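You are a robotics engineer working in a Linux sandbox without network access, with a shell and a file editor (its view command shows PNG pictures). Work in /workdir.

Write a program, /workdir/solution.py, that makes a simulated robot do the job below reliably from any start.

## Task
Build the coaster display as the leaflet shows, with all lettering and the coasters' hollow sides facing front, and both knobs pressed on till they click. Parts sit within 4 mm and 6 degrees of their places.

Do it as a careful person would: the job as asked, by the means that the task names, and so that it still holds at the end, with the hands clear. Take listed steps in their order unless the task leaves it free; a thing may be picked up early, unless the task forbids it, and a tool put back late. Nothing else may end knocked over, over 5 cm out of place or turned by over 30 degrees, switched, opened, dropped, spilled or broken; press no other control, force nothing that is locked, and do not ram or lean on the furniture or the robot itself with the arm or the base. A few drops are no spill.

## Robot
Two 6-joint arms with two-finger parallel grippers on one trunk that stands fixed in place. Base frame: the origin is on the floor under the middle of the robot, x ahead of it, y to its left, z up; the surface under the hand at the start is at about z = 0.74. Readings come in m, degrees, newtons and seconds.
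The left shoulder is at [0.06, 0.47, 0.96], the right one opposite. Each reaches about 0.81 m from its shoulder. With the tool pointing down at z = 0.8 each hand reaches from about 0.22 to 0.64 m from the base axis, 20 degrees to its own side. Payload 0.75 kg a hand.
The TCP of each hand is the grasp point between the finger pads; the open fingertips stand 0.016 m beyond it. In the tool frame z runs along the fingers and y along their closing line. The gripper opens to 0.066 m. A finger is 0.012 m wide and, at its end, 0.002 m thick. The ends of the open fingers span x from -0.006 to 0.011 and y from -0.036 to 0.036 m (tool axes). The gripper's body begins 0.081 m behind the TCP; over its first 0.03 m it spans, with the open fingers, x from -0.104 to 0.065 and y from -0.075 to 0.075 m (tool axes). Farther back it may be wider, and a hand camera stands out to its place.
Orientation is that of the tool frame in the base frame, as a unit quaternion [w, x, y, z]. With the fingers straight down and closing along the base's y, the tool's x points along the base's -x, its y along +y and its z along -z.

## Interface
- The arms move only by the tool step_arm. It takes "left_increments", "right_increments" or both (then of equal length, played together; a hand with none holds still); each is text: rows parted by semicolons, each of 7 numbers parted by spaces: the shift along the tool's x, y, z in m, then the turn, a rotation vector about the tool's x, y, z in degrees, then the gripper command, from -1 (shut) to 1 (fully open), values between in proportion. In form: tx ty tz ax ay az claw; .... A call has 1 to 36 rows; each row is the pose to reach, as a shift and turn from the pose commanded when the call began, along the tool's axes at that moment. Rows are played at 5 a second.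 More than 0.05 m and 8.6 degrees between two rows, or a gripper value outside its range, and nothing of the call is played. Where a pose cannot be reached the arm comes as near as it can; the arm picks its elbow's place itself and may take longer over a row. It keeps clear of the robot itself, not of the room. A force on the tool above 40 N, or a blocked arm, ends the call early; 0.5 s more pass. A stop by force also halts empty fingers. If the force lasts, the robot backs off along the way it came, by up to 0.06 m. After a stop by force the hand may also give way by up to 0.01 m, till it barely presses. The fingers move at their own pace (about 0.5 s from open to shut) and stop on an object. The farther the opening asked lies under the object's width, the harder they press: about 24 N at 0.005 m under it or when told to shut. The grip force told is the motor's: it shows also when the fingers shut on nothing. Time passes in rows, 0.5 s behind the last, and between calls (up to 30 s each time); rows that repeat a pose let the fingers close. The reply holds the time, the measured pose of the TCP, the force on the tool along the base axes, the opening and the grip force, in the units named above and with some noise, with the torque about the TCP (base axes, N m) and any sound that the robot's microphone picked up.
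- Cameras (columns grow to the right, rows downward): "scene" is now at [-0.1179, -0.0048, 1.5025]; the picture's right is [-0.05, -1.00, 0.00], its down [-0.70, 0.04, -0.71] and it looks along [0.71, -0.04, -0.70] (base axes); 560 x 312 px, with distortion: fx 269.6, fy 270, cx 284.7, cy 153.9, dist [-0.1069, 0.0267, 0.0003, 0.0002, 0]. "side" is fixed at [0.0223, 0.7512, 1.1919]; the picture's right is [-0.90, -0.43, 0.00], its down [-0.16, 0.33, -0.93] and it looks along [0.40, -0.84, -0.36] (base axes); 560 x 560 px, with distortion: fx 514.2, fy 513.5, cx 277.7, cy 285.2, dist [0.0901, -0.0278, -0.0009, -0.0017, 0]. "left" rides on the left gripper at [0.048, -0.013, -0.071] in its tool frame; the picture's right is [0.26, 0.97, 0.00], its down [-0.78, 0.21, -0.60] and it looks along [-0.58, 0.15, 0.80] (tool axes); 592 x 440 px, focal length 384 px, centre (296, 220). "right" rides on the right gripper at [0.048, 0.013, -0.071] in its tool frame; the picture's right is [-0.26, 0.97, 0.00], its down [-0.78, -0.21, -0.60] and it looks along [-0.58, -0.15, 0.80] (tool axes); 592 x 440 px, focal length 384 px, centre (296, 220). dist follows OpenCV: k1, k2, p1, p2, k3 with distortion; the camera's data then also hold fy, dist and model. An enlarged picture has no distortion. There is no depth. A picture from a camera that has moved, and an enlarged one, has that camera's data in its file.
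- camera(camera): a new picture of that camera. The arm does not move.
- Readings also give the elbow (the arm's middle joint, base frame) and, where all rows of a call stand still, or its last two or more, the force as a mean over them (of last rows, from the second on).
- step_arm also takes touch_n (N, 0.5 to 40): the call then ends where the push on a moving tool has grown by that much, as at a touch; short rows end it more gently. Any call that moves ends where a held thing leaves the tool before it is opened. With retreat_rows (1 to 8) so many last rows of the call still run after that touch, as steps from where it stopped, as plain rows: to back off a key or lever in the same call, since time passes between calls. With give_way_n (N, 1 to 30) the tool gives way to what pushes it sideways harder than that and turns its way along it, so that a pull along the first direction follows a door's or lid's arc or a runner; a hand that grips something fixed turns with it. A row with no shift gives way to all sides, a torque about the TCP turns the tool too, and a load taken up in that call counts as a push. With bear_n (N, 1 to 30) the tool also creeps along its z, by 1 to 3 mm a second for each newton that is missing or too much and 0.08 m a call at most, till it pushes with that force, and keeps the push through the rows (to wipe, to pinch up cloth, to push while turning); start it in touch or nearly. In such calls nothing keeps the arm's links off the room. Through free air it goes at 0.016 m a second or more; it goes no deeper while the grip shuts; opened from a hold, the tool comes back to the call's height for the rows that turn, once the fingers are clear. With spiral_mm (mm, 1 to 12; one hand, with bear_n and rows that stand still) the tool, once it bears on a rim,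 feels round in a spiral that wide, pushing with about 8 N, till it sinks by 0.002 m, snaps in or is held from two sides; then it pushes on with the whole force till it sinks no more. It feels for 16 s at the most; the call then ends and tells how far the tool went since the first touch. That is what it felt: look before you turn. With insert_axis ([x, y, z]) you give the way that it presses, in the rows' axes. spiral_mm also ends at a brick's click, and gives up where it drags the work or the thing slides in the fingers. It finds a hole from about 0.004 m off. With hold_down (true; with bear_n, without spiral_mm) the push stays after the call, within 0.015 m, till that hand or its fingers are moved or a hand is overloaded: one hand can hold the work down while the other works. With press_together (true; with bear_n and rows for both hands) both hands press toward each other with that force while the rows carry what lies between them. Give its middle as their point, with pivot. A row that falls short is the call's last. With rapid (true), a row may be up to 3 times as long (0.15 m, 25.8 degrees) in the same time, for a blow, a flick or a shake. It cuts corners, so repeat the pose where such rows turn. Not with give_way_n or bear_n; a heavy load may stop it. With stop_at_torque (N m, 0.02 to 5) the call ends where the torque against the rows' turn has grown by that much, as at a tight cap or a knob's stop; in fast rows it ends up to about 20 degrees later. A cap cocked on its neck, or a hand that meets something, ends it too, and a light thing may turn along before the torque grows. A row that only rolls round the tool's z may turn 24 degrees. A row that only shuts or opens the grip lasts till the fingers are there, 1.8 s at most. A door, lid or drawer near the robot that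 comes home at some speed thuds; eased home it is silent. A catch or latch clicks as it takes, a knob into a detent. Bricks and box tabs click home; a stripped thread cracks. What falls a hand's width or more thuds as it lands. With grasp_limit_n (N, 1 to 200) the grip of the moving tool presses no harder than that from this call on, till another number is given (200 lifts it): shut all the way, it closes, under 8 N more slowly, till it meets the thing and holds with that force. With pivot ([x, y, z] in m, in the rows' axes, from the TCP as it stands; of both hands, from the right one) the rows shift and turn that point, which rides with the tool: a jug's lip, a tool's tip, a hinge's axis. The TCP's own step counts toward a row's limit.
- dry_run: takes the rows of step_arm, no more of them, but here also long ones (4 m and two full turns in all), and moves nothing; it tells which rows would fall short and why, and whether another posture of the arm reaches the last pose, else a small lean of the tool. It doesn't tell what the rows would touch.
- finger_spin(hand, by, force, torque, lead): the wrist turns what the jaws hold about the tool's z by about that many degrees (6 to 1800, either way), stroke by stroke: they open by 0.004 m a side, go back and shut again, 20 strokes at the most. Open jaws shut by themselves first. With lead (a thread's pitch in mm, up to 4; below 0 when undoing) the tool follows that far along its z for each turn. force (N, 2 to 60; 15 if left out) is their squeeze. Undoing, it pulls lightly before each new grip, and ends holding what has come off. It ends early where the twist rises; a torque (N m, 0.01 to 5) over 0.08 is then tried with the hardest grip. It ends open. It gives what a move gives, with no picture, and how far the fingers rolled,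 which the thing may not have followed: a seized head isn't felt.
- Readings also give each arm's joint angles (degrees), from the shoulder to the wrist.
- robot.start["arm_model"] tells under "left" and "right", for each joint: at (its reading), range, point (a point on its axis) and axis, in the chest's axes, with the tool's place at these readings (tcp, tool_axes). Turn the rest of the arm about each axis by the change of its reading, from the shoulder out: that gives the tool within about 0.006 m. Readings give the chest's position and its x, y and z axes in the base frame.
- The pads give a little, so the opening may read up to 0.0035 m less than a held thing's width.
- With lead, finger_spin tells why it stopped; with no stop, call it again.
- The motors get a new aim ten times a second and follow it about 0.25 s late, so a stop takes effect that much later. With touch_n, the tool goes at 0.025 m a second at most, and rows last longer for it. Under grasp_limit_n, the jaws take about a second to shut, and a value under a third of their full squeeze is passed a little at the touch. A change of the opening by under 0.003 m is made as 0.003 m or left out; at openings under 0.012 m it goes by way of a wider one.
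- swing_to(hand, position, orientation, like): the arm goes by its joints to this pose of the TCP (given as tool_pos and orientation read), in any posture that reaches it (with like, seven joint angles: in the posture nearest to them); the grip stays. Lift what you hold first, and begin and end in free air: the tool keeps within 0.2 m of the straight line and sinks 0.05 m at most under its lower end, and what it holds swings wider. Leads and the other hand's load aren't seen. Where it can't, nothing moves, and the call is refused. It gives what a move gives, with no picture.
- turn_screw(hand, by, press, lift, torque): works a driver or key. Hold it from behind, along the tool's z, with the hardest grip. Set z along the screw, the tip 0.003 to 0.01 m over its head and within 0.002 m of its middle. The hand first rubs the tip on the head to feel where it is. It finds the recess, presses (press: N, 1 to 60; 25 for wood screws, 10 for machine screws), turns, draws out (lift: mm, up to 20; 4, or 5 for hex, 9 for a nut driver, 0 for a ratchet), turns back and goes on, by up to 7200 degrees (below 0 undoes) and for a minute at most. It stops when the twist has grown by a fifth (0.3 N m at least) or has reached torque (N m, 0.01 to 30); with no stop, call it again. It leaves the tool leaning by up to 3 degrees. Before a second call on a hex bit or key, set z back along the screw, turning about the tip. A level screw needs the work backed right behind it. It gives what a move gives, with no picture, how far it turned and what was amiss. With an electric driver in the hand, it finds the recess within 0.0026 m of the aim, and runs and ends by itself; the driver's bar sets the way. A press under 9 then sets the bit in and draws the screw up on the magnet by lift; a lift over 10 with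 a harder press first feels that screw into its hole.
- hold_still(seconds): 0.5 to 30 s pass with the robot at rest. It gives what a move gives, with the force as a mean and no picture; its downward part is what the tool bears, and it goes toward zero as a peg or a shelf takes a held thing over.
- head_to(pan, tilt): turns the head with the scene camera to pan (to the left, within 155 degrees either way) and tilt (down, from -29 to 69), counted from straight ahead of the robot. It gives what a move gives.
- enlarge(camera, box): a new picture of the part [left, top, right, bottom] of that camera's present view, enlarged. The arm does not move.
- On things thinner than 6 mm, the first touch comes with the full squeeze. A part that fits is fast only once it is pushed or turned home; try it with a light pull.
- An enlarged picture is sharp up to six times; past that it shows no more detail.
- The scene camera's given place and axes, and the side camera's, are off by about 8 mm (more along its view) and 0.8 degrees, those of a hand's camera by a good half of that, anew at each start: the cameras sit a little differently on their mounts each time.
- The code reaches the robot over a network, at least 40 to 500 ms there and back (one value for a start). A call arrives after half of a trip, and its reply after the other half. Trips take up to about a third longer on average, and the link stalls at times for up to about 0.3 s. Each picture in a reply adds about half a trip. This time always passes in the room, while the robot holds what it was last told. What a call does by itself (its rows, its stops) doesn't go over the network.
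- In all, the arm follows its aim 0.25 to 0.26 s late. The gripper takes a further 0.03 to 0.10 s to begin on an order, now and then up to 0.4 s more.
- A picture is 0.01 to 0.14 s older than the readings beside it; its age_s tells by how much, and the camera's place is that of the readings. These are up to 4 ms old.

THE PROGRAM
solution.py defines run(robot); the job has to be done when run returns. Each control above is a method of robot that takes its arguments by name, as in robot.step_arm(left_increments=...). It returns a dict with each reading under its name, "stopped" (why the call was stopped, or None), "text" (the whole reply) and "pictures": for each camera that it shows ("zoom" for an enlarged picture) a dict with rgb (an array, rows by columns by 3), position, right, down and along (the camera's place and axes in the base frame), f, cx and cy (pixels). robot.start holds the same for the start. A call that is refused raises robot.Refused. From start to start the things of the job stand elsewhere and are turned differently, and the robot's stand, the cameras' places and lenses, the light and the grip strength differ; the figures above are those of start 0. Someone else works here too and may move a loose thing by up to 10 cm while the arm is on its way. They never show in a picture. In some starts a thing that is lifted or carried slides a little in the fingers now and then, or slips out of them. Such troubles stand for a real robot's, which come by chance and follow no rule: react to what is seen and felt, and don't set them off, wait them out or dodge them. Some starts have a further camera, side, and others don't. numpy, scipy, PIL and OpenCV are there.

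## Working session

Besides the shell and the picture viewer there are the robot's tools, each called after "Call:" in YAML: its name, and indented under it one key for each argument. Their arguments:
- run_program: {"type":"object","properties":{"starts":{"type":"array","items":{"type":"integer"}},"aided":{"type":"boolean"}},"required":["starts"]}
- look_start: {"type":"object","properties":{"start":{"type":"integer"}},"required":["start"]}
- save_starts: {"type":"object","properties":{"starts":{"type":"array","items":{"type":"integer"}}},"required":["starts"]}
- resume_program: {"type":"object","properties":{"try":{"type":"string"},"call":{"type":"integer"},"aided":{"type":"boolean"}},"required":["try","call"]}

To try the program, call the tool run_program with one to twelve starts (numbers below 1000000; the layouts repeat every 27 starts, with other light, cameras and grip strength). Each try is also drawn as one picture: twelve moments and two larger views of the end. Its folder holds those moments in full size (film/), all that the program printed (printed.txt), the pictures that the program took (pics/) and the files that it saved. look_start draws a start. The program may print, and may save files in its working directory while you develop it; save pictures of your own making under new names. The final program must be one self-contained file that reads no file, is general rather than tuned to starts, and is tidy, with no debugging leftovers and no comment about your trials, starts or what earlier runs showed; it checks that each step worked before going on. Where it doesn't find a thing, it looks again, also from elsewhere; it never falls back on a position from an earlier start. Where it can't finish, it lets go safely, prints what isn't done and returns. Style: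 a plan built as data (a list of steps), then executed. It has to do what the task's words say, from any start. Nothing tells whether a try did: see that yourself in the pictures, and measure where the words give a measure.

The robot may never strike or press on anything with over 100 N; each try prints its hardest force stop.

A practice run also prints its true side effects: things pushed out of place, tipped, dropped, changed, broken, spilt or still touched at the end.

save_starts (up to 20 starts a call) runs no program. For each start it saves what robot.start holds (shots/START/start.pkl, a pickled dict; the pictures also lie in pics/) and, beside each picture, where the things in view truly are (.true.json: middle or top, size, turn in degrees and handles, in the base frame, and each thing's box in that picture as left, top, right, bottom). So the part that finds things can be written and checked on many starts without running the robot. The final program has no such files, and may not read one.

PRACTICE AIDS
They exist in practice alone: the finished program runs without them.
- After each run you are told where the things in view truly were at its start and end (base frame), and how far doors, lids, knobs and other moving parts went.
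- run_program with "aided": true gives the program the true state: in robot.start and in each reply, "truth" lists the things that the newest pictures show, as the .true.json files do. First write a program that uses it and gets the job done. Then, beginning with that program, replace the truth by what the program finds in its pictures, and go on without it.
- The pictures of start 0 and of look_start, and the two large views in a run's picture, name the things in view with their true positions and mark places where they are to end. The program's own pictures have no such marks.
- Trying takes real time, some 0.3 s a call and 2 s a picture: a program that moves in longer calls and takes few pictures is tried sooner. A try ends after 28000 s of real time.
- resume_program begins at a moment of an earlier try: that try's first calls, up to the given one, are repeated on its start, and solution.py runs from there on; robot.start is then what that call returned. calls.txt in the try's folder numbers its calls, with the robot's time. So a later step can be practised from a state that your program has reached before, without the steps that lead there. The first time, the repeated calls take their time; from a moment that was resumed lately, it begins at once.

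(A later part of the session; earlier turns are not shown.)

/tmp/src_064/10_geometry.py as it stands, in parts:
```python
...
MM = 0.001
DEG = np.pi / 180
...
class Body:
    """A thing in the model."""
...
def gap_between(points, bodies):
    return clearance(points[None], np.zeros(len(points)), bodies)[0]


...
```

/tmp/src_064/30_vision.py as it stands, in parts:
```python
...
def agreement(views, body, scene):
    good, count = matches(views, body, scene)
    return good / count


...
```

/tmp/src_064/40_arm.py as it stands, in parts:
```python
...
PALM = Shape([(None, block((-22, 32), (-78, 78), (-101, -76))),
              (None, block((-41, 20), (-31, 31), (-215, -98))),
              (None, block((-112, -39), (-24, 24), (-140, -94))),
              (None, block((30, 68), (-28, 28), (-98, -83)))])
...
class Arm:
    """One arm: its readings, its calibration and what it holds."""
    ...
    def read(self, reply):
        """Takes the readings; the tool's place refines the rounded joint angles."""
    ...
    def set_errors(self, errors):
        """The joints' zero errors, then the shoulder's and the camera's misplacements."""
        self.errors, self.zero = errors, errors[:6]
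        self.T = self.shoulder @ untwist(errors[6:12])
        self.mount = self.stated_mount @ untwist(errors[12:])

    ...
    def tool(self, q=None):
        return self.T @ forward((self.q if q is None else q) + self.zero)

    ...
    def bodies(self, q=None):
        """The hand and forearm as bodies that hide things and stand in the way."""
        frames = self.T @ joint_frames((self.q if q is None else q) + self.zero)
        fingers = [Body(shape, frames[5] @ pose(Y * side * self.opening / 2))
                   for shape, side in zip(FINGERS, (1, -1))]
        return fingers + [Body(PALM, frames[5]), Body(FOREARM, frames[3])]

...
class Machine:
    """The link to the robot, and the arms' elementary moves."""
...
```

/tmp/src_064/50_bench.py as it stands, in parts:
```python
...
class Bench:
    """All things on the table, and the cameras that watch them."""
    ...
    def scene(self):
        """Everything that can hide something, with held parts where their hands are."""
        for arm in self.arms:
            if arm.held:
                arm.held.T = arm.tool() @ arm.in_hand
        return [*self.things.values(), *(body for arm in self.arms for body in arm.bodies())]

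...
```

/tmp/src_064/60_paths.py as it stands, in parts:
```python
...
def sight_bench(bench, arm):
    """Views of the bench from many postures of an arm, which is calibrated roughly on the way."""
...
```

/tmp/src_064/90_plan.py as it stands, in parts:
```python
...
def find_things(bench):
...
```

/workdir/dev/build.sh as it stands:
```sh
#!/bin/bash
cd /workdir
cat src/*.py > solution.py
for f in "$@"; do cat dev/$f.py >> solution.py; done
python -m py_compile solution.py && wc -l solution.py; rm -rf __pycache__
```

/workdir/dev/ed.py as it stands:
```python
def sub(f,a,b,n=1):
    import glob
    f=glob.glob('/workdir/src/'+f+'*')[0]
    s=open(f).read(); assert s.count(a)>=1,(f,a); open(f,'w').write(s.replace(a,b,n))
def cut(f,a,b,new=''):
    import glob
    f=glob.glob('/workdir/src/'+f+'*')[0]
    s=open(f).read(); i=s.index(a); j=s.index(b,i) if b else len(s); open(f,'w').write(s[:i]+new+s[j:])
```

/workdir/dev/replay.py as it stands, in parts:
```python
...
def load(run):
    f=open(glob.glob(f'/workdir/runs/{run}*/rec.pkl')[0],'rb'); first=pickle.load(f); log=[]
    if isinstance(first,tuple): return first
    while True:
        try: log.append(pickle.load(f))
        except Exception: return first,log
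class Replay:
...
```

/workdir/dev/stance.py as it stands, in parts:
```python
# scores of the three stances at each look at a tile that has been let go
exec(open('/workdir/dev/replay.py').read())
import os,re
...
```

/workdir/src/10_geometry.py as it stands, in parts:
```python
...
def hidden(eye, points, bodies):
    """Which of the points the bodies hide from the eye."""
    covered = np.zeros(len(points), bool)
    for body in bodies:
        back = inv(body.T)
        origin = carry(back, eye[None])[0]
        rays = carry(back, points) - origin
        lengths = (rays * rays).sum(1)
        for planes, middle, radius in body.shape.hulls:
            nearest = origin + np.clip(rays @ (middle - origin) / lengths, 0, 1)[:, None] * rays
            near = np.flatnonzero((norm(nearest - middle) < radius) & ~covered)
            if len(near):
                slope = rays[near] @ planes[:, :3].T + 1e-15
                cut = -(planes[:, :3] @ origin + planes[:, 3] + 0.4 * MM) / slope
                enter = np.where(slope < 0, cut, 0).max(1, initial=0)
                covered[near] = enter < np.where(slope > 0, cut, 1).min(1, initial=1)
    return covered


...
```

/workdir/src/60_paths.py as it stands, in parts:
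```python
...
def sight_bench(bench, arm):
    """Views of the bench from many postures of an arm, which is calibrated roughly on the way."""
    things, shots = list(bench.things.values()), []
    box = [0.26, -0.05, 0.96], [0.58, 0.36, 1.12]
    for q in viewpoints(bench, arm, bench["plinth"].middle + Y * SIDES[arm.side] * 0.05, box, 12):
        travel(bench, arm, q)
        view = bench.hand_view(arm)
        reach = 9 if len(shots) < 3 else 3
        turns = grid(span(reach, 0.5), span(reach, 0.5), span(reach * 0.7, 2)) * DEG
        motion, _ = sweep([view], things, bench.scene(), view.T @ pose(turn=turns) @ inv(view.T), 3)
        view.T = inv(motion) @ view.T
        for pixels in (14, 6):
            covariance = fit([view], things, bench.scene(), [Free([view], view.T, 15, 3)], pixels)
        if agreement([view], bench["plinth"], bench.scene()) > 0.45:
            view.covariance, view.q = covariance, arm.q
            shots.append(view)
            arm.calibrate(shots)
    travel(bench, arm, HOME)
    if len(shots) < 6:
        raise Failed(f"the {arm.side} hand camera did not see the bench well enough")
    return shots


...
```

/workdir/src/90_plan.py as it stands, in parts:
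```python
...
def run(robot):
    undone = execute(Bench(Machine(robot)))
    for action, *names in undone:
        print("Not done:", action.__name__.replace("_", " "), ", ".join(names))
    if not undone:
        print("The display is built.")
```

View /workdir/dev/a.png

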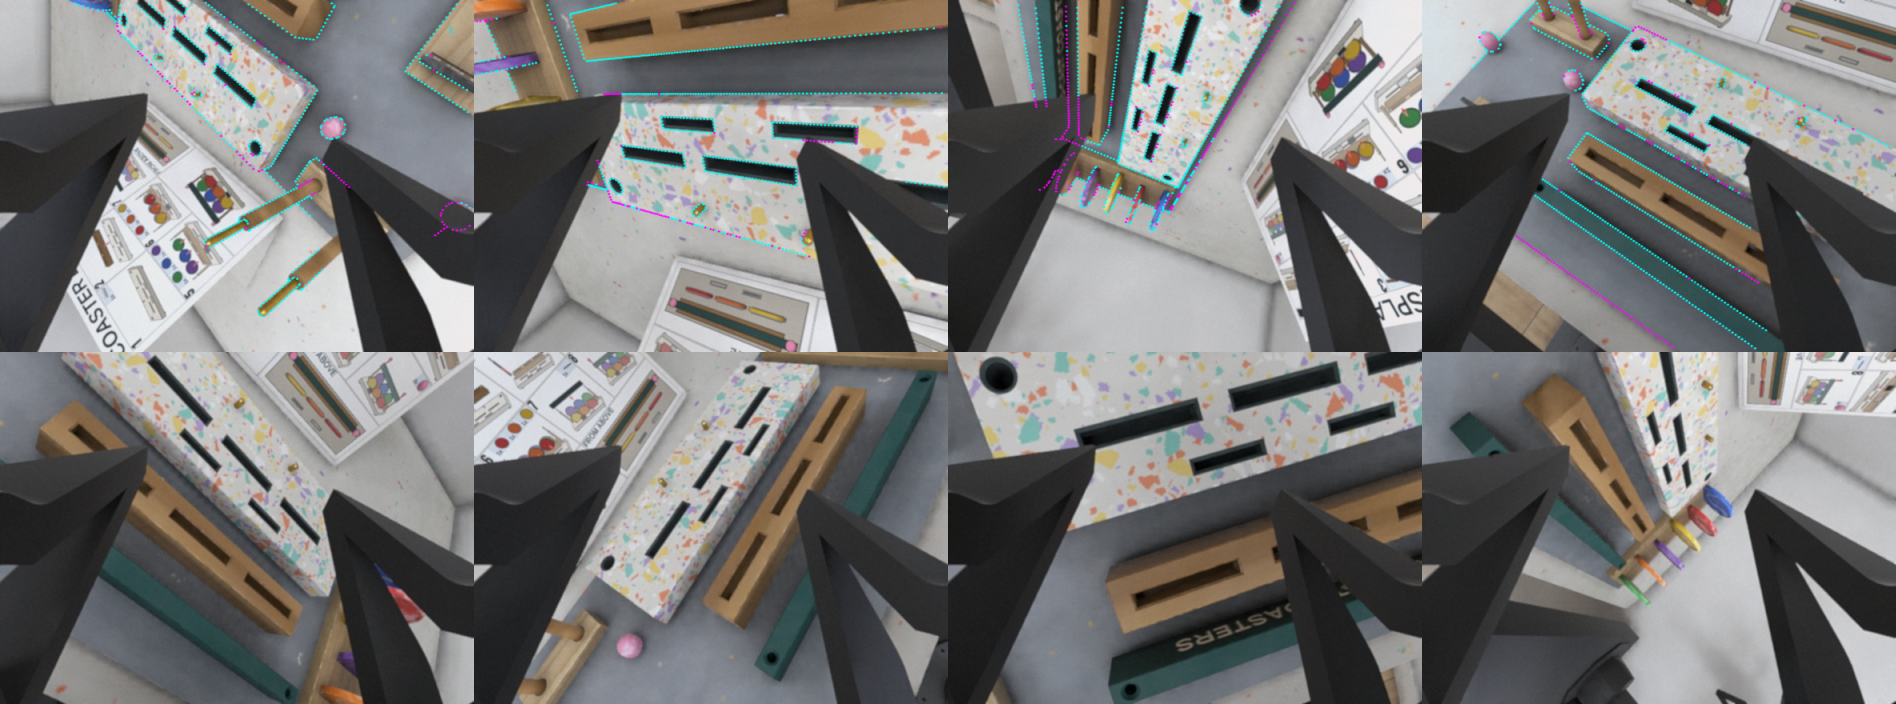

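```bash
cd /workdir; sed -n 19,27p src/40_arm.py; cat > dev/x.py <<'E'
exec(open('/workdir/dev/replay.py').read())
R=Replay('065_start3044'); b=Bench(Machine(R)); find_things(b)
old=Arm.calibrate
def cal(a,v):
    old(a,v); eye=(a.tool()@a.mount)[:3,3]
    print(a.errors/np.r_[np.full(6,DEG),np.repeat([MM,DEG,MM,DEG],3)], 'gap',[round(gap_between(eye[None],[x])/MM,1) for x in a.bodies()], np.sqrt(np.diag(v[-1].covariance))/np.repeat([MM,DEG],3))
Arm.calibrate=cal
a=b.arms[0]; eye=(a.tool()@a.mount)[:3,3]; print([round(gap_between(eye[None],[x])/MM,1) for x in a.bodies()])
try: sight_bench(b,b.arms[0])
except Exception as e: print(repr(e))
import os
M=[]
for f in glob.glob('/workdir/runs/0[4-6]*/state.pkl'):
    st=pickle.load(open(f,'rb'))
    for d in st['arms']: M.append(np.r_[d['errors'][12:15]/MM,gap_between(d['mount'][None,:3,3],[Body(PALM,np.eye(4))])/MM])
M=np.array(M); print(len(M),M.mean(0),M.std(0),np.sort(M[:,3])[:10])
E
python dev/x.py
```

```text
FINGER = np.vstack([block((-4.5, 9.5), (-1, 3), (17, 17.5)), block((-22, 23), (3, 25), (-36, -35)),
                    block((-29, 29), (4, 28), (-58, -48)), block((-20, 20), (5, 28), (-75, -74))])
FINGERS = [Shape([(None, FINGER * [1, side, 1])]) for side in (1, -1)]
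PALM = Shape([(None, block((-22, 32), (-78, 78), (-101, -76))),
              (None, block((-41, 20), (-31, 31), (-215, -98))),
              (None, block((-112, -39), (-24, 24), (-140, -94))),
              (None, block((30, 68), (-28, 28), (-98, -83)))])
FOREARM = Shape([(None, block((-36, 36), (-36, 36), (-330, 0)))])
# Balls (x, y, z, radius) that fill a finger and the rest of the hand.
[np.float64(40.0), np.float64(28.2), np.float64(12.0), np.float64(40.0)]
[ -1.06  -1.83  -0.08   2.36  -0.25   1.07 -12.03  -1.99  -0.01   0.55  -0.44  -0.26   0.49  -1.54  -1.03  -0.08   0.04   0.11] gap [np.float64(40.0), np.float64(28.7), np.float64(12.1), np.float64(40.0)] [0.55 0.53 0.3  0.08 0.09 0.05]
[ -0.78  -0.91   0.65   1.96  -1.04   2.49 -19.    -6.74   6.43   0.71  -0.44  -0.19  -0.72   4.6   -0.88  -0.03  -0.07   0.12] gap [np.float64(40.0), np.float64(27.5), np.float64(8.5), np.float64(40.0)] [0.58 0.54 0.48 0.1  0.08 0.06]
[ -0.12   0.16   0.02   1.8   -1.67   3.76 -18.87 -11.75   5.15  -0.04   0.2   -0.03  -2.5   -0.39  -9.92   0.18   0.49   0.69] gap [np.float64(40.0), np.float64(31.3), np.float64(4.3), np.float64(40.0)] [0.98 0.87 0.75 0.08 0.09 0.11]
[ -0.42  -0.09  -0.39   1.66  -1.12   3.1  -15.44 -12.07  -4.16   0.16   0.12  -0.11  -3.18   1.45 -15.93  -0.07   0.54   0.72] gap [np.float64(40.0), np.float64(35.7), np.float64(-1.6), np.float64(40.0)] [0.75 0.91 0.49 0.13 0.1  0.05]
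Failed('the left hand camera did not see the bench well enough')
138 [-0.18 -0.5  -0.31 11.02] [2.57 2.88 5.71 3.68] [-1.65  1.45  1.62  1.87  2.51  3.7   4.17  4.52  4.77  4.98]
```

```bash
cd /workdir; cat > dev/x.py <<'E'
exec(open('/workdir/dev/ed.py').read())
sub('10','''    """Which of the points the bodies hide from the eye."""''','''    """Which of the points the bodies hide from the eye; a solid around the eye hides nothing."""''')
sub('10','''            if len(near):
                slope = rays[near] @ planes[:, :3].T + 1e-15
                cut = -(planes[:, :3] @ origin + planes[:, 3] + 0.4 * MM) / slope
''','''            heights = planes[:, :3] @ origin + planes[:, 3] + 0.4 * MM
            if len(near) and heights.max() > 3 * MM:
                slope = rays[near] @ planes[:, :3].T + 1e-15
                cut = -heights / slope
''')
sub('60','''    things, shots = list(bench.things.values()), []
''','''    arm.set_errors(0 * arm.errors)
    things, shots = list(bench.things.values()), []
''')
sub('90','''        print("Not done:", action.__name__.replace("_", " "), ", ".join(names))''','''        print(f"Not done: {action.__name__.replace('_', ' ')} {', '.join(names)}".strip())''')
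E
python dev/x.py; cat > dev/x.py <<'E'
exec(open('/workdir/dev/replay.py').read())
R=Replay('065_start3044'); b=Bench(Machine(R)); find_things(b)
old=Arm.calibrate
def cal(a,v):
    old(a,v); eye=(a.tool()@a.mount)[:3,3]
    print(np.round(a.errors/np.r_[np.full(6,DEG),np.repeat([MM,DEG,MM,DEG],3)],1), 'agree %.2f'%np.mean([agreement(v[-1:],b[n],b.scene()) for n in ('plinth','riser','board')]))
Arm.calibrate=cal
try: print(len(sight_bench(b,b.arms[0])))
except Exception as e: print(repr(e))
E
python dev/x.py
```

```text
[ -1.1  -1.8  -0.1   2.4  -0.2   1.1 -12.   -2.   -0.    0.5  -0.4  -0.3   0.5  -1.5  -1.   -0.1   0.    0.1] agree 0.92
[ -0.8  -0.9   0.6   2.   -1.    2.5 -19.   -6.7   6.4   0.7  -0.4  -0.2  -0.7   4.6  -0.9  -0.   -0.1   0.1] agree 0.92
[ -0.1   0.2   0.    1.8  -1.7   3.8 -18.9 -11.7   5.1  -0.    0.2  -0.   -2.5  -0.4  -9.9   0.2   0.5   0.7] agree 0.81
[ -0.4  -0.1  -0.4   1.7  -1.1   3.1 -15.4 -12.1  -4.2   0.2   0.1  -0.1  -3.2   1.4 -15.9  -0.1   0.5   0.7] agree 0.78
[ -0.4   0.2  -0.6   1.8  -1.2   3.2 -18.  -12.3  -1.9   0.1   0.2  -0.1  -2.4   1.4 -14.1  -0.    0.5   0.7] agree 0.79
[ -0.4   0.   -0.5   1.7  -1.2   3.1 -18.  -12.   -2.4   0.1   0.1  -0.1  -2.2   1.9 -13.6   0.1   0.5   0.7] agree 0.87
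[ -0.3  -0.1  -0.5   1.7  -1.2   3.2 -18.1 -12.4  -2.3   0.1   0.2  -0.1  -2.5   2.  -13.6   0.1   0.6   0.7] agree 0.71
[ -0.4   0.   -0.5   1.7  -1.2   3.2 -17.9 -12.   -1.9   0.1   0.1  -0.1  -2.3   2.  -13.4   0.    0.6   0.7] agree 0.77
[ -0.4  -0.   -0.5   1.7  -1.2   3.1 -17.8 -11.9  -2.    0.1   0.1  -0.1  -2.3   2.  -13.4   0.    0.6   0.7] agree 0.75
[ -0.4   0.1  -0.5   1.8  -1.2   3.1 -17.7 -12.   -1.9   0.1   0.1  -0.1  -2.4   2.  -13.6  -0.    0.6   0.7] agree 0.73
[ -0.3   0.2  -0.6   1.8  -1.2   3.2 -18.5 -11.9  -1.3  -0.    0.2  -0.1  -2.5   2.  -13.2  -0.    0.6   0.7] agree 0.76
[ -0.4   0.2  -0.6   1.8  -1.2   3.2 -18.4 -11.8  -1.3  -0.    0.2  -0.1  -2.6   2.  -13.1  -0.    0.6   0.7] agree 0.92
12
```

```bash
cd /workdir; dev/build.sh; awk 'length>100{print FILENAME": "FNR}' solution.py; cp solution.py /tmp/solution_066.py; rm -rf /tmp/src_066; cp -r src /tmp/src_066
```

```text
2463 solution.py
```

Call:
run_program:
  starts: [3044,3048,3049,3050,3051,3052,3053,3054,3055,3056,3057,3058]

```text
start 3044: the program ran to its end; ended at 1420 s after 907 calls; force stops 0; side effects: none; picture: runs/066_start3044/film.png
truly, at the start (base frame, m): terrazzo display plinth middle [0.505, 0.013, 0.777], turned -90.0 degrees; slotted oak riser middle [0.38, 0.012, 0.771], turned -90.0 degrees; purple display coaster middle [0.394, -0.308, 0.8], turned -90.0 degrees; blue display coaster middle [0.556, -0.291, 0.8], turned -90.0 degrees; green display coaster middle [0.286, -0.308, 0.8], turned -90.0 degrees; yellow display coaster middle [0.448, -0.291, 0.8], turned -90.0 degrees; orange display coaster middle [0.34, -0.292, 0.8], turned -90.0 degrees; red display coaster middle [0.502, -0.307, 0.8], turned -90.0 degrees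; sign post middle [0.533, 0.353, 0.852], turned -90.0 degrees; sign post middle [0.533, 0.283, 0.852], turned -90.0 degrees; header sign middle [0.311, 0.001, 0.769], turned 89.0 degrees; black price tile middle [0.353, 0.317, 0.774], turned -90.0 degrees; white price tile middle [0.293, 0.317, 0.774], turned -90.0 degrees; post knob middle [0.452, 0.409, 0.762], turned -139.0 degrees; post knob middle [0.463, 0.256, 0.762], turned 27.0 degrees; coaster display work board middle [0.42, 0.012, 0.753], turned -90.0 degrees
truly, at the end (base frame, m): terrazzo display plinth middle [0.38, 0.009, 0.777], turned -90.0 degrees; slotted oak riser middle [0.417, 0.009, 0.813], turned -91.0 degrees; purple display coaster middle [0.419, 0.113, 0.868], turned -90.0 degrees; blue display coaster middle [0.418, 0.01, 0.868], turned -91.0 degrees; green display coaster middle [0.416, -0.094, 0.868], turned -91.0 degrees; yellow display coaster middle [0.368, 0.113, 0.823], turned -90.0 degrees; orange display coaster middle [0.368, 0.007, 0.823], turned -90.0 degrees; red display coaster middle [0.368, -0.094, 0.823], turned -90.0 degrees; sign post middle [0.418, 0.189, 0.871], turned 179.0 degrees; sign post middle [0.416, -0.171, 0.871], turned -151.0 degrees; header sign middle [0.417, 0.009, 0.943], turned -90.0 degrees; black price tile middle [0.333, 0.062, 0.8], turned -90.0 degrees; white price tile middle [0.332, -0.044, 0.8], turned -90.0 degrees; post knob middle [0.418, 0.189, 0.977], turned -74.0 degrees; post knob middle [0.416, -0.171, 0.977], turned -168.0 degrees
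The display is built.

start 3048: the program ran to its end; ended at 1739 s after 1146 calls; force stops 0; side effects: none; picture: runs/066_start3048/film.png
truly, at the start (base frame, m): terrazzo display plinth middle [0.59, -0.04, 0.777], turned -90.0 degrees; slotted oak riser middle [0.465, -0.039, 0.771], turned -90.0 degrees; purple display coaster middle [0.476, -0.359, 0.8], turned -90.0 degrees; blue display coaster middle [0.638, -0.344, 0.8], turned -90.0 degrees; green display coaster middle [0.368, -0.358, 0.8], turned -90.0 degrees; yellow display coaster middle [0.53, -0.343, 0.8], turned -90.0 degrees; orange display coaster middle [0.422, -0.343, 0.8], turned -90.0 degrees; red display coaster middle [0.584, -0.36, 0.8], turned -90.0 degrees; sign post middle [0.623, 0.3, 0.852], turned -90.0 degrees; sign post middle [0.622, 0.23, 0.852], turned -90.0 degrees; header sign middle [0.379, -0.02, 0.769], turned 85.0 degrees; black price tile middle [0.442, 0.266, 0.774], turned -90.0 degrees; white price tile middle [0.382, 0.267, 0.774], turned -90.0 degrees; post knob middle [0.526, 0.351, 0.762], turned -42.0 degrees; post knob middle [0.518, 0.196, 0.762], turned -46.0 degrees; coaster display work board middle [0.505, -0.039, 0.753], turned -90.0 degrees
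truly, at the end (base frame, m): terrazzo display plinth middle [0.411, -0.004, 0.777], turned -90.0 degrees; slotted oak riser middle [0.448, -0.004, 0.813], turned -90.0 degrees; purple display coaster middle [0.449, 0.104, 0.868], turned -90.0 degrees; blue display coaster middle [0.448, -0.004, 0.868], turned -91.0 degrees; green display coaster middle [0.447, -0.11, 0.868], turned -91.0 degrees; yellow display coaster middle [0.4, 0.099, 0.823], turned -91.0 degrees; orange display coaster middle [0.399, -0.007, 0.823], turned -90.0 degrees; red display coaster middle [0.398, -0.108, 0.823], turned -90.0 degrees; sign post middle [0.449, 0.175, 0.871], turned 177.0 degrees; sign post middle [0.447, -0.185, 0.871], turned -142.0 degrees; header sign middle [0.448, -0.004, 0.943], turned -90.0 degrees; black price tile middle [0.363, 0.049, 0.8], turned -90.0 degrees; white price tile middle [0.363, -0.057, 0.8], turned -90.0 degrees; post knob middle [0.449, 0.175, 0.977], turned 17.0 degrees; post knob middle [0.447, -0.185, 0.977], turned 30.0 degrees
Trouble: a move ended early: stopped in row 30 (left hand): the held thing left the tool; the commanded pose is now the measured one.
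Trouble: a move ended early: stopped in row 5 (right hand): the held thing left the tool; the commanded pose is now the measured one.
Trouble: the knob 1 is not where it was.
The display is built.

start 3049: the program ran to its end; ended at 1496 s after 903 calls; force stops 0; side effects: none; picture: runs/066_start3049/film.png
truly, at the start (base frame, m): terrazzo display plinth middle [0.497, 0.001, 0.777], turned -90.0 degrees; slotted oak riser middle [0.39, 0.045, 0.771], turned 87.0 degrees; purple display coaster middle [0.386, -0.319, 0.8], turned -90.0 degrees; blue display coaster middle [0.548, -0.303, 0.8], turned -90.0 degrees; green display coaster middle [0.278, -0.32, 0.8], turned -90.0 degrees; yellow display coaster middle [0.44, -0.303, 0.8], turned -90.0 degrees; orange display coaster middle [0.332, -0.303, 0.8], turned -90.0 degrees; red display coaster middle [0.494, -0.319, 0.8], turned -90.0 degrees; sign post middle [0.526, 0.341, 0.852], turned -90.0 degrees; sign post middle [0.526, 0.271, 0.852], turned -90.0 degrees; header sign middle [0.314, 0.011, 0.769], turned -89.0 degrees; black price tile middle [0.346, 0.306, 0.774], turned -90.0 degrees; white price tile middle [0.286, 0.305, 0.774], turned -90.0 degrees; post knob middle [0.438, 0.391, 0.762], turned 31.0 degrees; post knob middle [0.436, 0.271, 0.762], turned -90.0 degrees; coaster display work board middle [0.412, 0.001, 0.753], turned -90.0 degrees
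truly, at the end (base frame, m): terrazzo display plinth middle [0.366, 0.002, 0.777], turned -89.0 degrees; slotted oak riser middle [0.403, 0.003, 0.813], turned 91.0 degrees; purple display coaster middle [0.402, 0.108, 0.868], turned -89.0 degrees; blue display coaster middle [0.403, 0.003, 0.868], turned -89.0 degrees; green display coaster middle [0.405, -0.1, 0.868], turned -89.0 degrees; yellow display coaster middle [0.352, 0.105, 0.823], turned -89.0 degrees; orange display coaster middle [0.354, 0.004, 0.823], turned -89.0 degrees; red display coaster middle [0.356, -0.102, 0.823], turned -89.0 degrees; sign post middle [0.399, 0.183, 0.871], turned 82.0 degrees; sign post middle [0.407, -0.177, 0.871], turned 168.0 degrees; header sign middle [0.403, 0.003, 0.943], turned -89.0 degrees; black price tile middle [0.317, 0.054, 0.8], turned -89.0 degrees; white price tile middle [0.319, -0.052, 0.8], turned -89.0 degrees; post knob middle [0.399, 0.183, 0.977], turned 112.0 degrees; post knob middle [0.407, -0.177, 0.977], turned 80.0 degrees
The display is built.

start 3050: the program ran to its end; ended at 1630 s after 983 calls; force stops 0; side effects: none; picture: runs/066_start3050/film.png
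truly, at the start (base frame, m): terrazzo display plinth middle [0.574, -0.046, 0.777], turned 88.0 degrees; slotted oak riser middle [0.462, -0.131, 0.771], turned 93.0 degrees; purple display coaster middle [0.488, -0.376, 0.8], turned -89.0 degrees; blue display coaster middle [0.65, -0.356, 0.8], turned -89.0 degrees; green display coaster middle [0.38, -0.379, 0.8], turned -89.0 degrees; yellow display coaster middle [0.542, -0.359, 0.8], turned -89.0 degrees; orange display coaster middle [0.434, -0.361, 0.8], turned -89.0 degrees; red display coaster middle [0.596, -0.373, 0.8], turned -89.0 degrees; sign post middle [0.614, 0.288, 0.852], turned -89.0 degrees; sign post middle [0.615, 0.218, 0.852], turned -89.0 degrees; header sign middle [0.387, -0.058, 0.769], turned -89.0 degrees; black price tile middle [0.434, 0.248, 0.774], turned -89.0 degrees; white price tile middle [0.374, 0.247, 0.774], turned -89.0 degrees; post knob middle [0.531, 0.332, 0.762], turned 139.0 degrees; post knob middle [0.533, 0.225, 0.762], turned -35.0 degrees; coaster display work board middle [0.507, -0.055, 0.753], turned -89.0 degrees
truly, at the end (base frame, m): terrazzo display plinth middle [0.411, -0.024, 0.777], turned 92.0 degrees; slotted oak riser middle [0.374, -0.026, 0.813], turned 92.0 degrees; purple display coaster middle [0.378, -0.134, 0.868], turned 92.0 degrees; blue display coaster middle [0.374, -0.023, 0.868], turned 92.0 degrees; green display coaster middle [0.37, 0.083, 0.868], turned 92.0 degrees; yellow display coaster middle [0.427, -0.132, 0.823], turned 92.0 degrees; orange display coaster middle [0.423, -0.021, 0.823], turned 92.0 degrees; red display coaster middle [0.419, 0.084, 0.823], turned 92.0 degrees; sign post middle [0.367, 0.154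, 0.871], turned -110.0 degrees; sign post middle [0.381, -0.206, 0.871], turned -159.0 degrees; header sign middle [0.374, -0.026, 0.943], turned 92.0 degrees; black price tile middle [0.461, -0.075, 0.8], turned 92.0 degrees; white price tile middle [0.457, 0.03, 0.8], turned 92.0 degrees; post knob middle [0.367, 0.154, 0.977], turned -36.0 degrees; post knob middle [0.381, -0.206, 0.977], turned 145.0 degrees
Trouble: the post 2 slipped out of the fingers.
The display is built.

start 3051: the program ran to its end; ended at 1354 s after 904 calls; force stops 0; side effects: none; picture: runs/066_start3051/film.png
truly, at the start (base frame, m): terrazzo display plinth middle [0.497, -0.014, 0.777], turned -91.0 degrees; slotted oak riser middle [0.377, -0.093, 0.771], turned 85.0 degrees; purple display coaster middle [0.379, -0.332, 0.8], turned -91.0 degrees; blue display coaster middle [0.542, -0.318, 0.8], turned -91.0 degrees; green display coaster middle [0.271, -0.33, 0.8], turned -91.0 degrees; yellow display coaster middle [0.434, -0.317, 0.8], turned -91.0 degrees; orange display coaster middle [0.326, -0.315, 0.8], turned -91.0 degrees; red display coaster middle [0.487, -0.334, 0.8], turned -91.0 degrees; sign post middle [0.532, 0.326, 0.852], turned -91.0 degrees; sign post middle [0.531, 0.256, 0.852], turned -91.0 degrees; header sign middle [0.292, -0.01, 0.769], turned -91.0 degrees; black price tile middle [0.352, 0.294, 0.774], turned -91.0 degrees; white price tile middle [0.292, 0.295, 0.774], turned -91.0 degrees; post knob middle [0.428, 0.332, 0.762], turned -123.0 degrees; post knob middle [0.441, 0.257, 0.762], turned -91.0 degrees; coaster display work board middle [0.412, -0.012, 0.753], turned -91.0 degrees
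truly, at the end (base frame, m): terrazzo display plinth middle [0.369, -0.009, 0.777], turned -89.0 degrees; slotted oak riser middle [0.407, -0.008, 0.813], turned 91.0 degrees; purple display coaster middle [0.405, 0.096, 0.868], turned -89.0 degrees; blue display coaster middle [0.407, -0.008, 0.868], turned -89.0 degrees; green display coaster middle [0.408, -0.112, 0.868], turned -90.0 degrees; yellow display coaster middle [0.357, 0.094, 0.823], turned -90.0 degrees; orange display coaster middle [0.357, -0.007, 0.823], turned -90.0 degrees; red display coaster middle [0.358, -0.113, 0.823], turned -89.0 degrees; sign post middle [0.405, 0.171, 0.871], turned 91.0 degrees; sign post middle [0.408, -0.189, 0.871], turned -162.0 degrees; header sign middle [0.407, -0.009, 0.943], turned -90.0 degrees; black price tile middle [0.321, 0.044, 0.8], turned -89.0 degrees; white price tile middle [0.322, -0.063, 0.8], turned -89.0 degrees; post knob middle [0.405, 0.171, 0.977], turned 118.0 degrees; post knob middle [0.408, -0.189, 0.977], turned 20.0 degrees
The display is built.

start 3052: the program ran to its end; ended at 1510 s after 907 calls; force stops 0; side effects: none; picture: runs/066_start3052/film.png
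truly, at the start (base frame, m): terrazzo display plinth middle [0.557, -0.004, 0.777], turned -90.0 degrees; slotted oak riser middle [0.432, -0.005, 0.771], turned -90.0 degrees; purple display coaster middle [0.446, -0.325, 0.8], turned -90.0 degrees; blue display coaster middle [0.608, -0.308, 0.8], turned -90.0 degrees; green display coaster middle [0.338, -0.325, 0.8], turned -90.0 degrees; yellow display coaster middle [0.5, -0.309, 0.8], turned -90.0 degrees; orange display coaster middle [0.392, -0.309, 0.8], turned -90.0 degrees; red display coaster middle [0.554, -0.324, 0.8], turned -90.0 degrees; sign post middle [0.585, 0.336, 0.852], turned -90.0 degrees; sign post middle [0.586, 0.266, 0.852], turned -90.0 degrees; header sign middle [0.352, -0.005, 0.769], turned -90.0 degrees; black price tile middle [0.406, 0.3, 0.774], turned -90.0 degrees; white price tile middle [0.346, 0.3, 0.774], turned -90.0 degrees; post knob middle [0.478, 0.375, 0.762], turned -154.0 degrees; post knob middle [0.496, 0.245, 0.762], turned 140.0 degrees; coaster display work board middle [0.472, -0.005, 0.753], turned -90.0 degrees
truly, at the end (base frame, m): terrazzo display plinth middle [0.378, -0.011, 0.777], turned -88.0 degrees; slotted oak riser middle [0.415, -0.009, 0.813], turned -88.0 degrees; purple display coaster middle [0.412, 0.096, 0.868], turned -88.0 degrees; blue display coaster middle [0.415, -0.01, 0.868], turned -88.0 degrees; green display coaster middle [0.418, -0.113, 0.868], turned -88.0 degrees; yellow display coaster middle [0.363, 0.092, 0.823], turned -88.0 degrees; orange display coaster middle [0.365, -0.009, 0.823], turned -88.0 degrees; red display coaster middle [0.369, -0.117, 0.823], turned -88.0 degrees; sign post middle [0.408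, 0.171, 0.871], turned -39.0 degrees; sign post middle [0.42, -0.189, 0.871], turned -148.0 degrees; header sign middle [0.415, -0.01, 0.943], turned -88.0 degrees; black price tile middle [0.328, 0.041, 0.8], turned -88.0 degrees; white price tile middle [0.331, -0.066, 0.8], turned -88.0 degrees; post knob middle [0.408, 0.171, 0.977], turned 94.0 degrees; post knob middle [0.42, -0.189, 0.977], turned -42.0 degrees
The display is built.

start 3053: the program ran to its end; ended at 1373 s after 935 calls; force stops 0; side effects: none; picture: runs/066_start3053/film.png
truly, at the start (base frame, m): terrazzo display plinth middle [0.501, 0.001, 0.777], turned -89.0 degrees; slotted oak riser middle [0.376, -0.001, 0.771], turned -89.0 degrees; purple display coaster middle [0.394, -0.321, 0.8], turned -89.0 degrees; blue display coaster middle [0.556, -0.302, 0.8], turned -89.0 degrees; green display coaster middle [0.286, -0.323, 0.8], turned -89.0 degrees; yellow display coaster middle [0.448, -0.304, 0.8], turned -89.0 degrees; orange display coaster middle [0.34, -0.306, 0.8], turned -89.0 degrees; red display coaster middle [0.502, -0.319, 0.8], turned -89.0 degrees; sign post middle [0.525, 0.341, 0.852], turned -89.0 degrees; sign post middle [0.526, 0.271, 0.852], turned -89.0 degrees; header sign middle [0.296, -0.002, 0.769], turned -89.0 degrees; black price tile middle [0.346, 0.303, 0.774], turned -89.0 degrees; white price tile middle [0.286, 0.302, 0.774], turned -89.0 degrees; post knob middle [0.435, 0.34, 0.762], turned -89.0 degrees; post knob middle [0.418, 0.241, 0.762], turned -166.0 degrees; coaster display work board middle [0.416, -0.001, 0.753], turned -89.0 degrees
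truly, at the end (base frame, m): terrazzo display plinth middle [0.362, 0.001, 0.777], turned -88.0 degrees; slotted oak riser middle [0.399, 0.002, 0.813], turned -88.0 degrees; purple display coaster middle [0.396, 0.107, 0.868], turned -88.0 degrees; blue display coaster middle [0.4, 0.001, 0.868], turned -88.0 degrees; green display coaster middle [0.403, -0.101, 0.868], turned -88.0 degrees; yellow display coaster middle [0.347, 0.104, 0.823], turned -88.0 degrees; orange display coaster middle [0.35, 0.004, 0.823], turned -88.0 degrees; red display coaster middle [0.353, -0.104, 0.823], turned -88.0 degrees; sign post middle [0.393, 0.182, 0.871], turned -124.0 degrees; sign post middle [0.405, -0.178, 0.871], turned 169.0 degrees; header sign middle [0.399, 0.003, 0.943], turned -88.0 degrees; black price tile middle [0.313, 0.052, 0.8], turned -88.0 degrees; white price tile middle [0.316, -0.054, 0.8], turned -88.0 degrees; post knob middle [0.393, 0.182, 0.977], turned 172.0 degrees; post knob middle [0.404, -0.178, 0.977], turned 23.0 degrees
The display is built.

start 3054: the program ran to its end; ended at 1419 s after 909 calls; force stops 0; side effects: none; picture: runs/066_start3054/film.png
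truly, at the start (base frame, m): terrazzo display plinth middle [0.546, 0.003, 0.777], turned -89.0 degrees; slotted oak riser middle [0.421, 0.001, 0.771], turned -89.0 degrees; purple display coaster middle [0.44, -0.319, 0.8], turned -89.0 degrees; blue display coaster middle [0.601, -0.3, 0.8], turned -89.0 degrees; green display coaster middle [0.332, -0.321, 0.8], turned -89.0 degrees; yellow display coaster middle [0.493, -0.302, 0.8], turned -89.0 degrees; orange display coaster middle [0.385, -0.304, 0.8], turned -89.0 degrees; red display coaster middle [0.548, -0.317, 0.8], turned -89.0 degrees; sign post middle [0.57, 0.344, 0.852], turned -89.0 degrees; sign post middle [0.571, 0.274, 0.852], turned -89.0 degrees; header sign middle [0.341, -0.001, 0.769], turned -89.0 degrees; black price tile middle [0.39, 0.305, 0.774], turned -89.0 degrees; white price tile middle [0.33, 0.304, 0.774], turned -89.0 degrees; post knob middle [0.481, 0.317, 0.762], turned 106.0 degrees; post knob middle [0.481, 0.272, 0.762], turned -89.0 degrees; coaster display work board middle [0.461, 0.002, 0.753], turned -89.0 degrees
truly, at the end (base frame, m): terrazzo display plinth middle [0.369, 0.001, 0.777], turned -90.0 degrees; slotted oak riser middle [0.406, 0.0, 0.813], turned -90.0 degrees; purple display coaster middle [0.406, 0.104, 0.868], turned -90.0 degrees; blue display coaster middle [0.406, -0.002, 0.868], turned -90.0 degrees; green display coaster middle [0.406, -0.103, 0.868], turned -90.0 degrees; yellow display coaster middle [0.357, 0.104, 0.823], turned -90.0 degrees; orange display coaster middle [0.357, 0.003, 0.823], turned -90.0 degrees; red display coaster middle [0.357, -0.103, 0.823], turned -90.0 degrees; sign post middle [0.405, 0.181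, 0.871], turned -90.0 degrees; sign post middle [0.406, -0.179, 0.871], turned 167.0 degrees; header sign middle [0.407, 0.001, 0.943], turned -90.0 degrees; black price tile middle [0.321, 0.053, 0.8], turned -90.0 degrees; white price tile middle [0.321, -0.053, 0.8], turned -90.0 degrees; post knob middle [0.405, 0.181, 0.977], turned -1.0 degrees; post knob middle [0.406, -0.179, 0.977], turned 94.0 degrees
The display is built.

start 3055: the program ran to its end; ended at 1706 s after 929 calls; force stops 0; side effects: none; picture: runs/066_start3055/film.png
truly, at the start (base frame, m): terrazzo display plinth middle [0.587, -0.003, 0.777], turned -88.0 degrees; slotted oak riser middle [0.462, -0.007, 0.771], turned -88.0 degrees; purple display coaster middle [0.484, -0.326, 0.8], turned -88.0 degrees; blue display coaster middle [0.646, -0.306, 0.8], turned -88.0 degrees; green display coaster middle [0.376, -0.329, 0.8], turned -88.0 degrees; yellow display coaster middle [0.538, -0.309, 0.8], turned -88.0 degrees; orange display coaster middle [0.43, -0.312, 0.8], turned -88.0 degrees; red display coaster middle [0.592, -0.323, 0.8], turned -88.0 degrees; sign post middle [0.608, 0.338, 0.852], turned -88.0 degrees; sign post middle [0.61, 0.268, 0.852], turned -88.0 degrees; header sign middle [0.382, -0.009, 0.769], turned -88.0 degrees; black price tile middle [0.429, 0.298, 0.774], turned -88.0 degrees; white price tile middle [0.369, 0.296, 0.774], turned -88.0 degrees; post knob middle [0.518, 0.335, 0.762], turned -88.0 degrees; post knob middle [0.521, 0.243, 0.762], turned 167.0 degrees; coaster display work board middle [0.502, -0.005, 0.753], turned -88.0 degrees
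truly, at the end (base frame, m): terrazzo display plinth middle [0.407, -0.001, 0.777], turned -89.0 degrees; slotted oak riser middle [0.444, 0.0, 0.813], turned -89.0 degrees; purple display coaster middle [0.443, 0.109, 0.868], turned -89.0 degrees; blue display coaster middle [0.445, 0.003, 0.868], turned -89.0 degrees; green display coaster middle [0.447, -0.104, 0.868], turned -89.0 degrees; yellow display coaster middle [0.393, 0.107, 0.823], turned -89.0 degrees; orange display coaster middle [0.396, -0.004, 0.823], turned -89.0 degrees; red display coaster middle [0.397, -0.104, 0.823], turned -89.0 degrees; sign post middle [0.44, 0.18, 0.871], turned -94.0 degrees; sign post middle [0.448, -0.18, 0.871], turned -160.0 degrees; header sign middle [0.445, 0.0, 0.943], turned -89.0 degrees; black price tile middle [0.358, 0.051, 0.8], turned -89.0 degrees; white price tile middle [0.361, -0.055, 0.8], turned -89.0 degrees; post knob middle [0.44, 0.18, 0.977], turned -9.0 degrees; post knob middle [0.448, -0.18, 0.977], turned -69.0 degrees
Trouble: the riser is not where it was.
The display is built.

start 3056: the program ran to its end; ended at 1474 s after 956 calls; force stops 0; side effects: none; picture: runs/066_start3056/film.png
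truly, at the start (base frame, m): terrazzo display plinth middle [0.492, -0.001, 0.777], turned -90.0 degrees; slotted oak riser middle [0.367, -0.002, 0.771], turned -90.0 degrees; purple display coaster middle [0.381, -0.322, 0.8], turned -90.0 degrees; blue display coaster middle [0.543, -0.305, 0.8], turned -90.0 degrees; green display coaster middle [0.273, -0.322, 0.8], turned -90.0 degrees; yellow display coaster middle [0.435, -0.305, 0.8], turned -90.0 degrees; orange display coaster middle [0.327, -0.306, 0.8], turned -90.0 degrees; red display coaster middle [0.489, -0.321, 0.8], turned -90.0 degrees; sign post middle [0.521, 0.339, 0.852], turned -90.0 degrees; sign post middle [0.521, 0.269, 0.852], turned -90.0 degrees; header sign middle [0.277, 0.026, 0.769], turned 103.0 degrees; black price tile middle [0.341, 0.303, 0.774], turned -90.0 degrees; white price tile middle [0.281, 0.303, 0.774], turned -90.0 degrees; post knob middle [0.438, 0.358, 0.762], turned -23.0 degrees; post knob middle [0.431, 0.269, 0.762], turned -90.0 degrees; coaster display work board middle [0.407, -0.001, 0.753], turned -90.0 degrees
truly, at the end (base frame, m): terrazzo display plinth middle [0.377, -0.004, 0.777], turned -90.0 degrees; slotted oak riser middle [0.414, -0.003, 0.813], turned -90.0 degrees; purple display coaster middle [0.413, 0.1, 0.868], turned -90.0 degrees; blue display coaster middle [0.414, -0.005, 0.868], turned -90.0 degrees; green display coaster middle [0.415, -0.112, 0.868], turned -90.0 degrees; yellow display coaster middle [0.364, 0.103, 0.823], turned -90.0 degrees; orange display coaster middle [0.364, -0.001, 0.823], turned -90.0 degrees; red display coaster middle [0.365, -0.107, 0.823], turned -90.0 degrees; sign post middle [0.412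, 0.176, 0.871], turned 86.0 degrees; sign post middle [0.415, -0.184, 0.871], turned -149.0 degrees; header sign middle [0.414, -0.004, 0.943], turned -90.0 degrees; black price tile middle [0.329, 0.049, 0.8], turned -90.0 degrees; white price tile middle [0.33, -0.058, 0.8], turned -90.0 degrees; post knob middle [0.412, 0.177, 0.977], turned -124.0 degrees; post knob middle [0.415, -0.184, 0.977], turned 75.0 degrees
The display is built.

start 3057: the program ran to its end; ended at 1500 s after 926 calls; force stops 0; side effects: none; picture: runs/066_start3057/film.png
truly, at the start (base frame, m): terrazzo display plinth middle [0.538, 0.086, 0.777], turned -91.0 degrees; slotted oak riser middle [0.414, 0.088, 0.771], turned -91.0 degrees; purple display coaster middle [0.42, -0.232, 0.8], turned -91.0 degrees; blue display coaster middle [0.582, -0.219, 0.8], turned -91.0 degrees; green display coaster middle [0.312, -0.23, 0.8], turned -91.0 degrees; yellow display coaster middle [0.474, -0.217, 0.8], turned -91.0 degrees; orange display coaster middle [0.366, -0.215, 0.8], turned -91.0 degrees; red display coaster middle [0.528, -0.234, 0.8], turned -91.0 degrees; sign post middle [0.575, 0.425, 0.852], turned -91.0 degrees; sign post middle [0.574, 0.355, 0.852], turned -91.0 degrees; header sign middle [0.347, 0.134, 0.769], turned 92.0 degrees; black price tile middle [0.395, 0.393, 0.774], turned -91.0 degrees; white price tile middle [0.335, 0.395, 0.774], turned -91.0 degrees; post knob middle [0.485, 0.427, 0.762], turned -91.0 degrees; post knob middle [0.498, 0.317, 0.762], turned 67.0 degrees; coaster display work board middle [0.454, 0.087, 0.753], turned -91.0 degrees
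truly, at the end (base frame, m): terrazzo display plinth middle [0.368, 0.059, 0.777], turned -94.0 degrees; slotted oak riser middle [0.404, 0.056, 0.813], turned -93.0 degrees; purple display coaster middle [0.411, 0.165, 0.868], turned -94.0 degrees; blue display coaster middle [0.405, 0.059, 0.868], turned -94.0 degrees; green display coaster middle [0.398, -0.047, 0.868], turned -94.0 degrees; yellow display coaster middle [0.362, 0.168, 0.823], turned -93.0 degrees; orange display coaster middle [0.356, 0.057, 0.823], turned -94.0 degrees; red display coaster middle [0.349, -0.044, 0.823], turned -94.0 degrees; sign post middle [0.415, 0.236, 0.871], turned -107.0 degrees; sign post middle [0.393, -0.123, 0.871], turned 163.0 degrees; header sign middle [0.405, 0.056, 0.943], turned -94.0 degrees; black price tile middle [0.323, 0.115, 0.8], turned -94.0 degrees; white price tile middle [0.317, 0.008, 0.8], turned -94.0 degrees; post knob middle [0.415, 0.236, 0.977], turned -29.0 degrees; post knob middle [0.393, -0.123, 0.977], turned 89.0 degrees
The display is built.

start 3058: the program ran to its end; ended at 1361 s after 903 calls; force stops 0; side effects: none; picture: runs/066_start3058/film.png
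truly, at the start (base frame, m): terrazzo display plinth middle [0.503, -0.013, 0.777], turned -89.0 degrees; slotted oak riser middle [0.378, -0.014, 0.771], turned -89.0 degrees; purple display coaster middle [0.394, -0.334, 0.8], turned -89.0 degrees; blue display coaster middle [0.556, -0.316, 0.8], turned -89.0 degrees; green display coaster middle [0.286, -0.335, 0.8], turned -89.0 degrees; yellow display coaster middle [0.448, -0.317, 0.8], turned -89.0 degrees; orange display coaster middle [0.34, -0.318, 0.8], turned -89.0 degrees; red display coaster middle [0.502, -0.333, 0.8], turned -89.0 degrees; sign post middle [0.529, 0.328, 0.852], turned -89.0 degrees; sign post middle [0.53, 0.258, 0.852], turned -89.0 degrees; header sign middle [0.298, -0.015, 0.769], turned -89.0 degrees; black price tile middle [0.35, 0.291, 0.774], turned -89.0 degrees; white price tile middle [0.29, 0.29, 0.774], turned -89.0 degrees; post knob middle [0.4, 0.43, 0.753], turned -165.0 degrees; post knob middle [0.44, 0.257, 0.762], turned -89.0 degrees; coaster display work board middle [0.418, -0.014, 0.753], turned -89.0 degrees
truly, at the end (base frame, m): terrazzo display plinth middle [0.366, -0.011, 0.777], turned -89.0 degrees; slotted oak riser middle [0.403, -0.01, 0.813], turned -89.0 degrees; purple display coaster middle [0.401, 0.098, 0.868], turned -89.0 degrees; blue display coaster middle [0.403, -0.012, 0.868], turned -89.0 degrees; green display coaster middle [0.406, -0.114, 0.868], turned -89.0 degrees; yellow display coaster middle [0.353, 0.092, 0.823], turned -89.0 degrees; orange display coaster middle [0.354, -0.009, 0.823], turned -89.0 degrees; red display coaster middle [0.356, -0.114, 0.823], turned -89.0 degrees; sign post middle [0.4, 0.17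, 0.871], turned -94.0 degrees; sign post middle [0.407, -0.19, 0.871], turned -159.0 degrees; header sign middle [0.404, -0.01, 0.943], turned -89.0 degrees; black price tile middle [0.317, 0.041, 0.8], turned -88.0 degrees; white price tile middle [0.32, -0.065, 0.8], turned -89.0 degrees; post knob middle [0.4, 0.17, 0.977], turned 67.0 degrees; post knob middle [0.407, -0.19, 0.977], turned 66.0 degrees
The display is built.
```

```bash
cd /workdir; cat dev/tol.py; python dev/tol.py 048 049 050 051 052 2>&1 | tail -30 | cut -c1-200
```

```text
exec(open('/workdir/dev/replay.py').read())
import os
np.set_printoptions(precision=1,suppress=True)
W={}
for run in sorted(os.listdir('/workdir/runs')):
    if not any(run.startswith(a) for a in sys.argv[1:]): continue
    start,log=load(run); T=[r['truth'] for n,k,r in log[-6:] if r.get('truth')]
    if not T: continue
    T=max(T[::-1],key=len); P=[t for t in T if 'plinth' in t['name']][0]; Pm=pose([*P['centre'][:2],.791],Z*np.radians(P['yaw']+90))
    for n,S in SEATS.items():
        kind=[w for w in KEYS if w in n][0]; key=(n.split()[0]+' ' if kind in('tile','coaster') else '')+KEYS[kind]
        c=[(carry(inv(Pm@S),np.array([t['centre']]))[0]/MM) for t in T if key in t['name']]
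        if c: e=min(c,key=lambda v:norm(v[:2])); W.setdefault(kind,[]).append((round(float(norm(e[:2])),1),run,n,e))
print(P)
for k,v in W.items():
    v.sort(key=lambda x:-x[0]); print(k,len(v),[(a,b[9:],e) for a,b,n,e in v[:4]])
C=W['coaster']
for name,sel in (('front',('yellow','orange','red')),('rear',('purple','blue','green'))):
    e=np.array([x[3] for x in C if x[2].split()[0] in sel]); print(name,len(e),np.histogram(e[:,1],np.arange(-4.5,4.6,.5))[0],'ends',e[e[:,1]>2,1].mean().round(2),e[e[:,1]<-2,1].mean().round(2))
    e=np.array([x[3] for x in C if x[2].split()[0]==sel[1]]); print(' x of middle',e[:,0].mean().round(2),e[:,0].std().round(2),e[:,0].min(),e[:,0].max())
e=np.array([x[3] for x in W['riser']]); print('riser',e.mean(0),e.std(0))
{'name': 'terrazzo display plinth', 'centre': [0.374, -0.026, 0.777], 'size': [0.4, 0.13, 0.056], 'yaw': -88.0, 'tilt': 0, 'foot_top_z': [0.749, 0.805]}
riser 20 [(460.3, '91', array([-114., -446.,  -28.])), (2.1, '117', array([-1.7,  1.2, 22. ])), (2.0, '37', array([-2. ,  0.4, 22. ])), (1.9, '339', array([-1.9, -0.1, 22. ]))]
post 40 [(516.2, '105', array([163.6, 489.6,  83. ])), (449.1, '91', array([ -7., 449.,  83.])), (208.7, '105', array([163.6, 129.6,  83. ])), (89.3, '91', array([-7., 89., 83.]))]
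tile 40 [(400.9, '104', array([-23.1, 400.2, -19. ])), (392.9, '91', array([-162.,  358.,   -5.])), (325.5, '105', array([  8.2, 325.4,  -5. ])), (319.1, '117', array([146.7, 283.4, -27. ]))]
coaster 120 [(460.0, '105', array([ 130.9, -441. ,  -23. ])), (458.8, '105', array([  28.2, -457.9,  -68. ])), (452.0, '91', array([-151., -426.,  -68.])), (412.8, '91', array([ -48., -410.,  -23.]))]
sign 20 [(476.5, '105', array([  59.8,  472.8, -163. ])), (180.3, '91', array([-128.,  127., -164.])), (1.4, '53', array([-0.9,  1.1, 20. ])), (1.2, '49', array([-1. , -0.6, 20. ]))]
knob 40 [(480.9, '105', array([  47.8,  478.5, -201. ])), (471.5, '91', array([ -94.,  462., -201.])), (138.7, '91', array([ -94.,  102., -201.])), (127.8, '105', array([  47.8,  118.5, -201. ]))]
front 60 [ 0  0  1  8  4  0  1  2  0  1  2  8  3 11  7  5  1  0] ends 2.66 -104.38
 x of middle -7.46 34.47 -155.99999999999997 22.86309473386555
rear 60 [ 0  1  1  2  4  6  4  0  1  0  2  3  5  6  8 10  1  0] ends 2.89 -143.26
 x of middle 9.3 41.51 -1.9881548402068128 189.86510170052068
riser [ -6.5 -21.9  19.5] [24.7 97.3 10.9]
```

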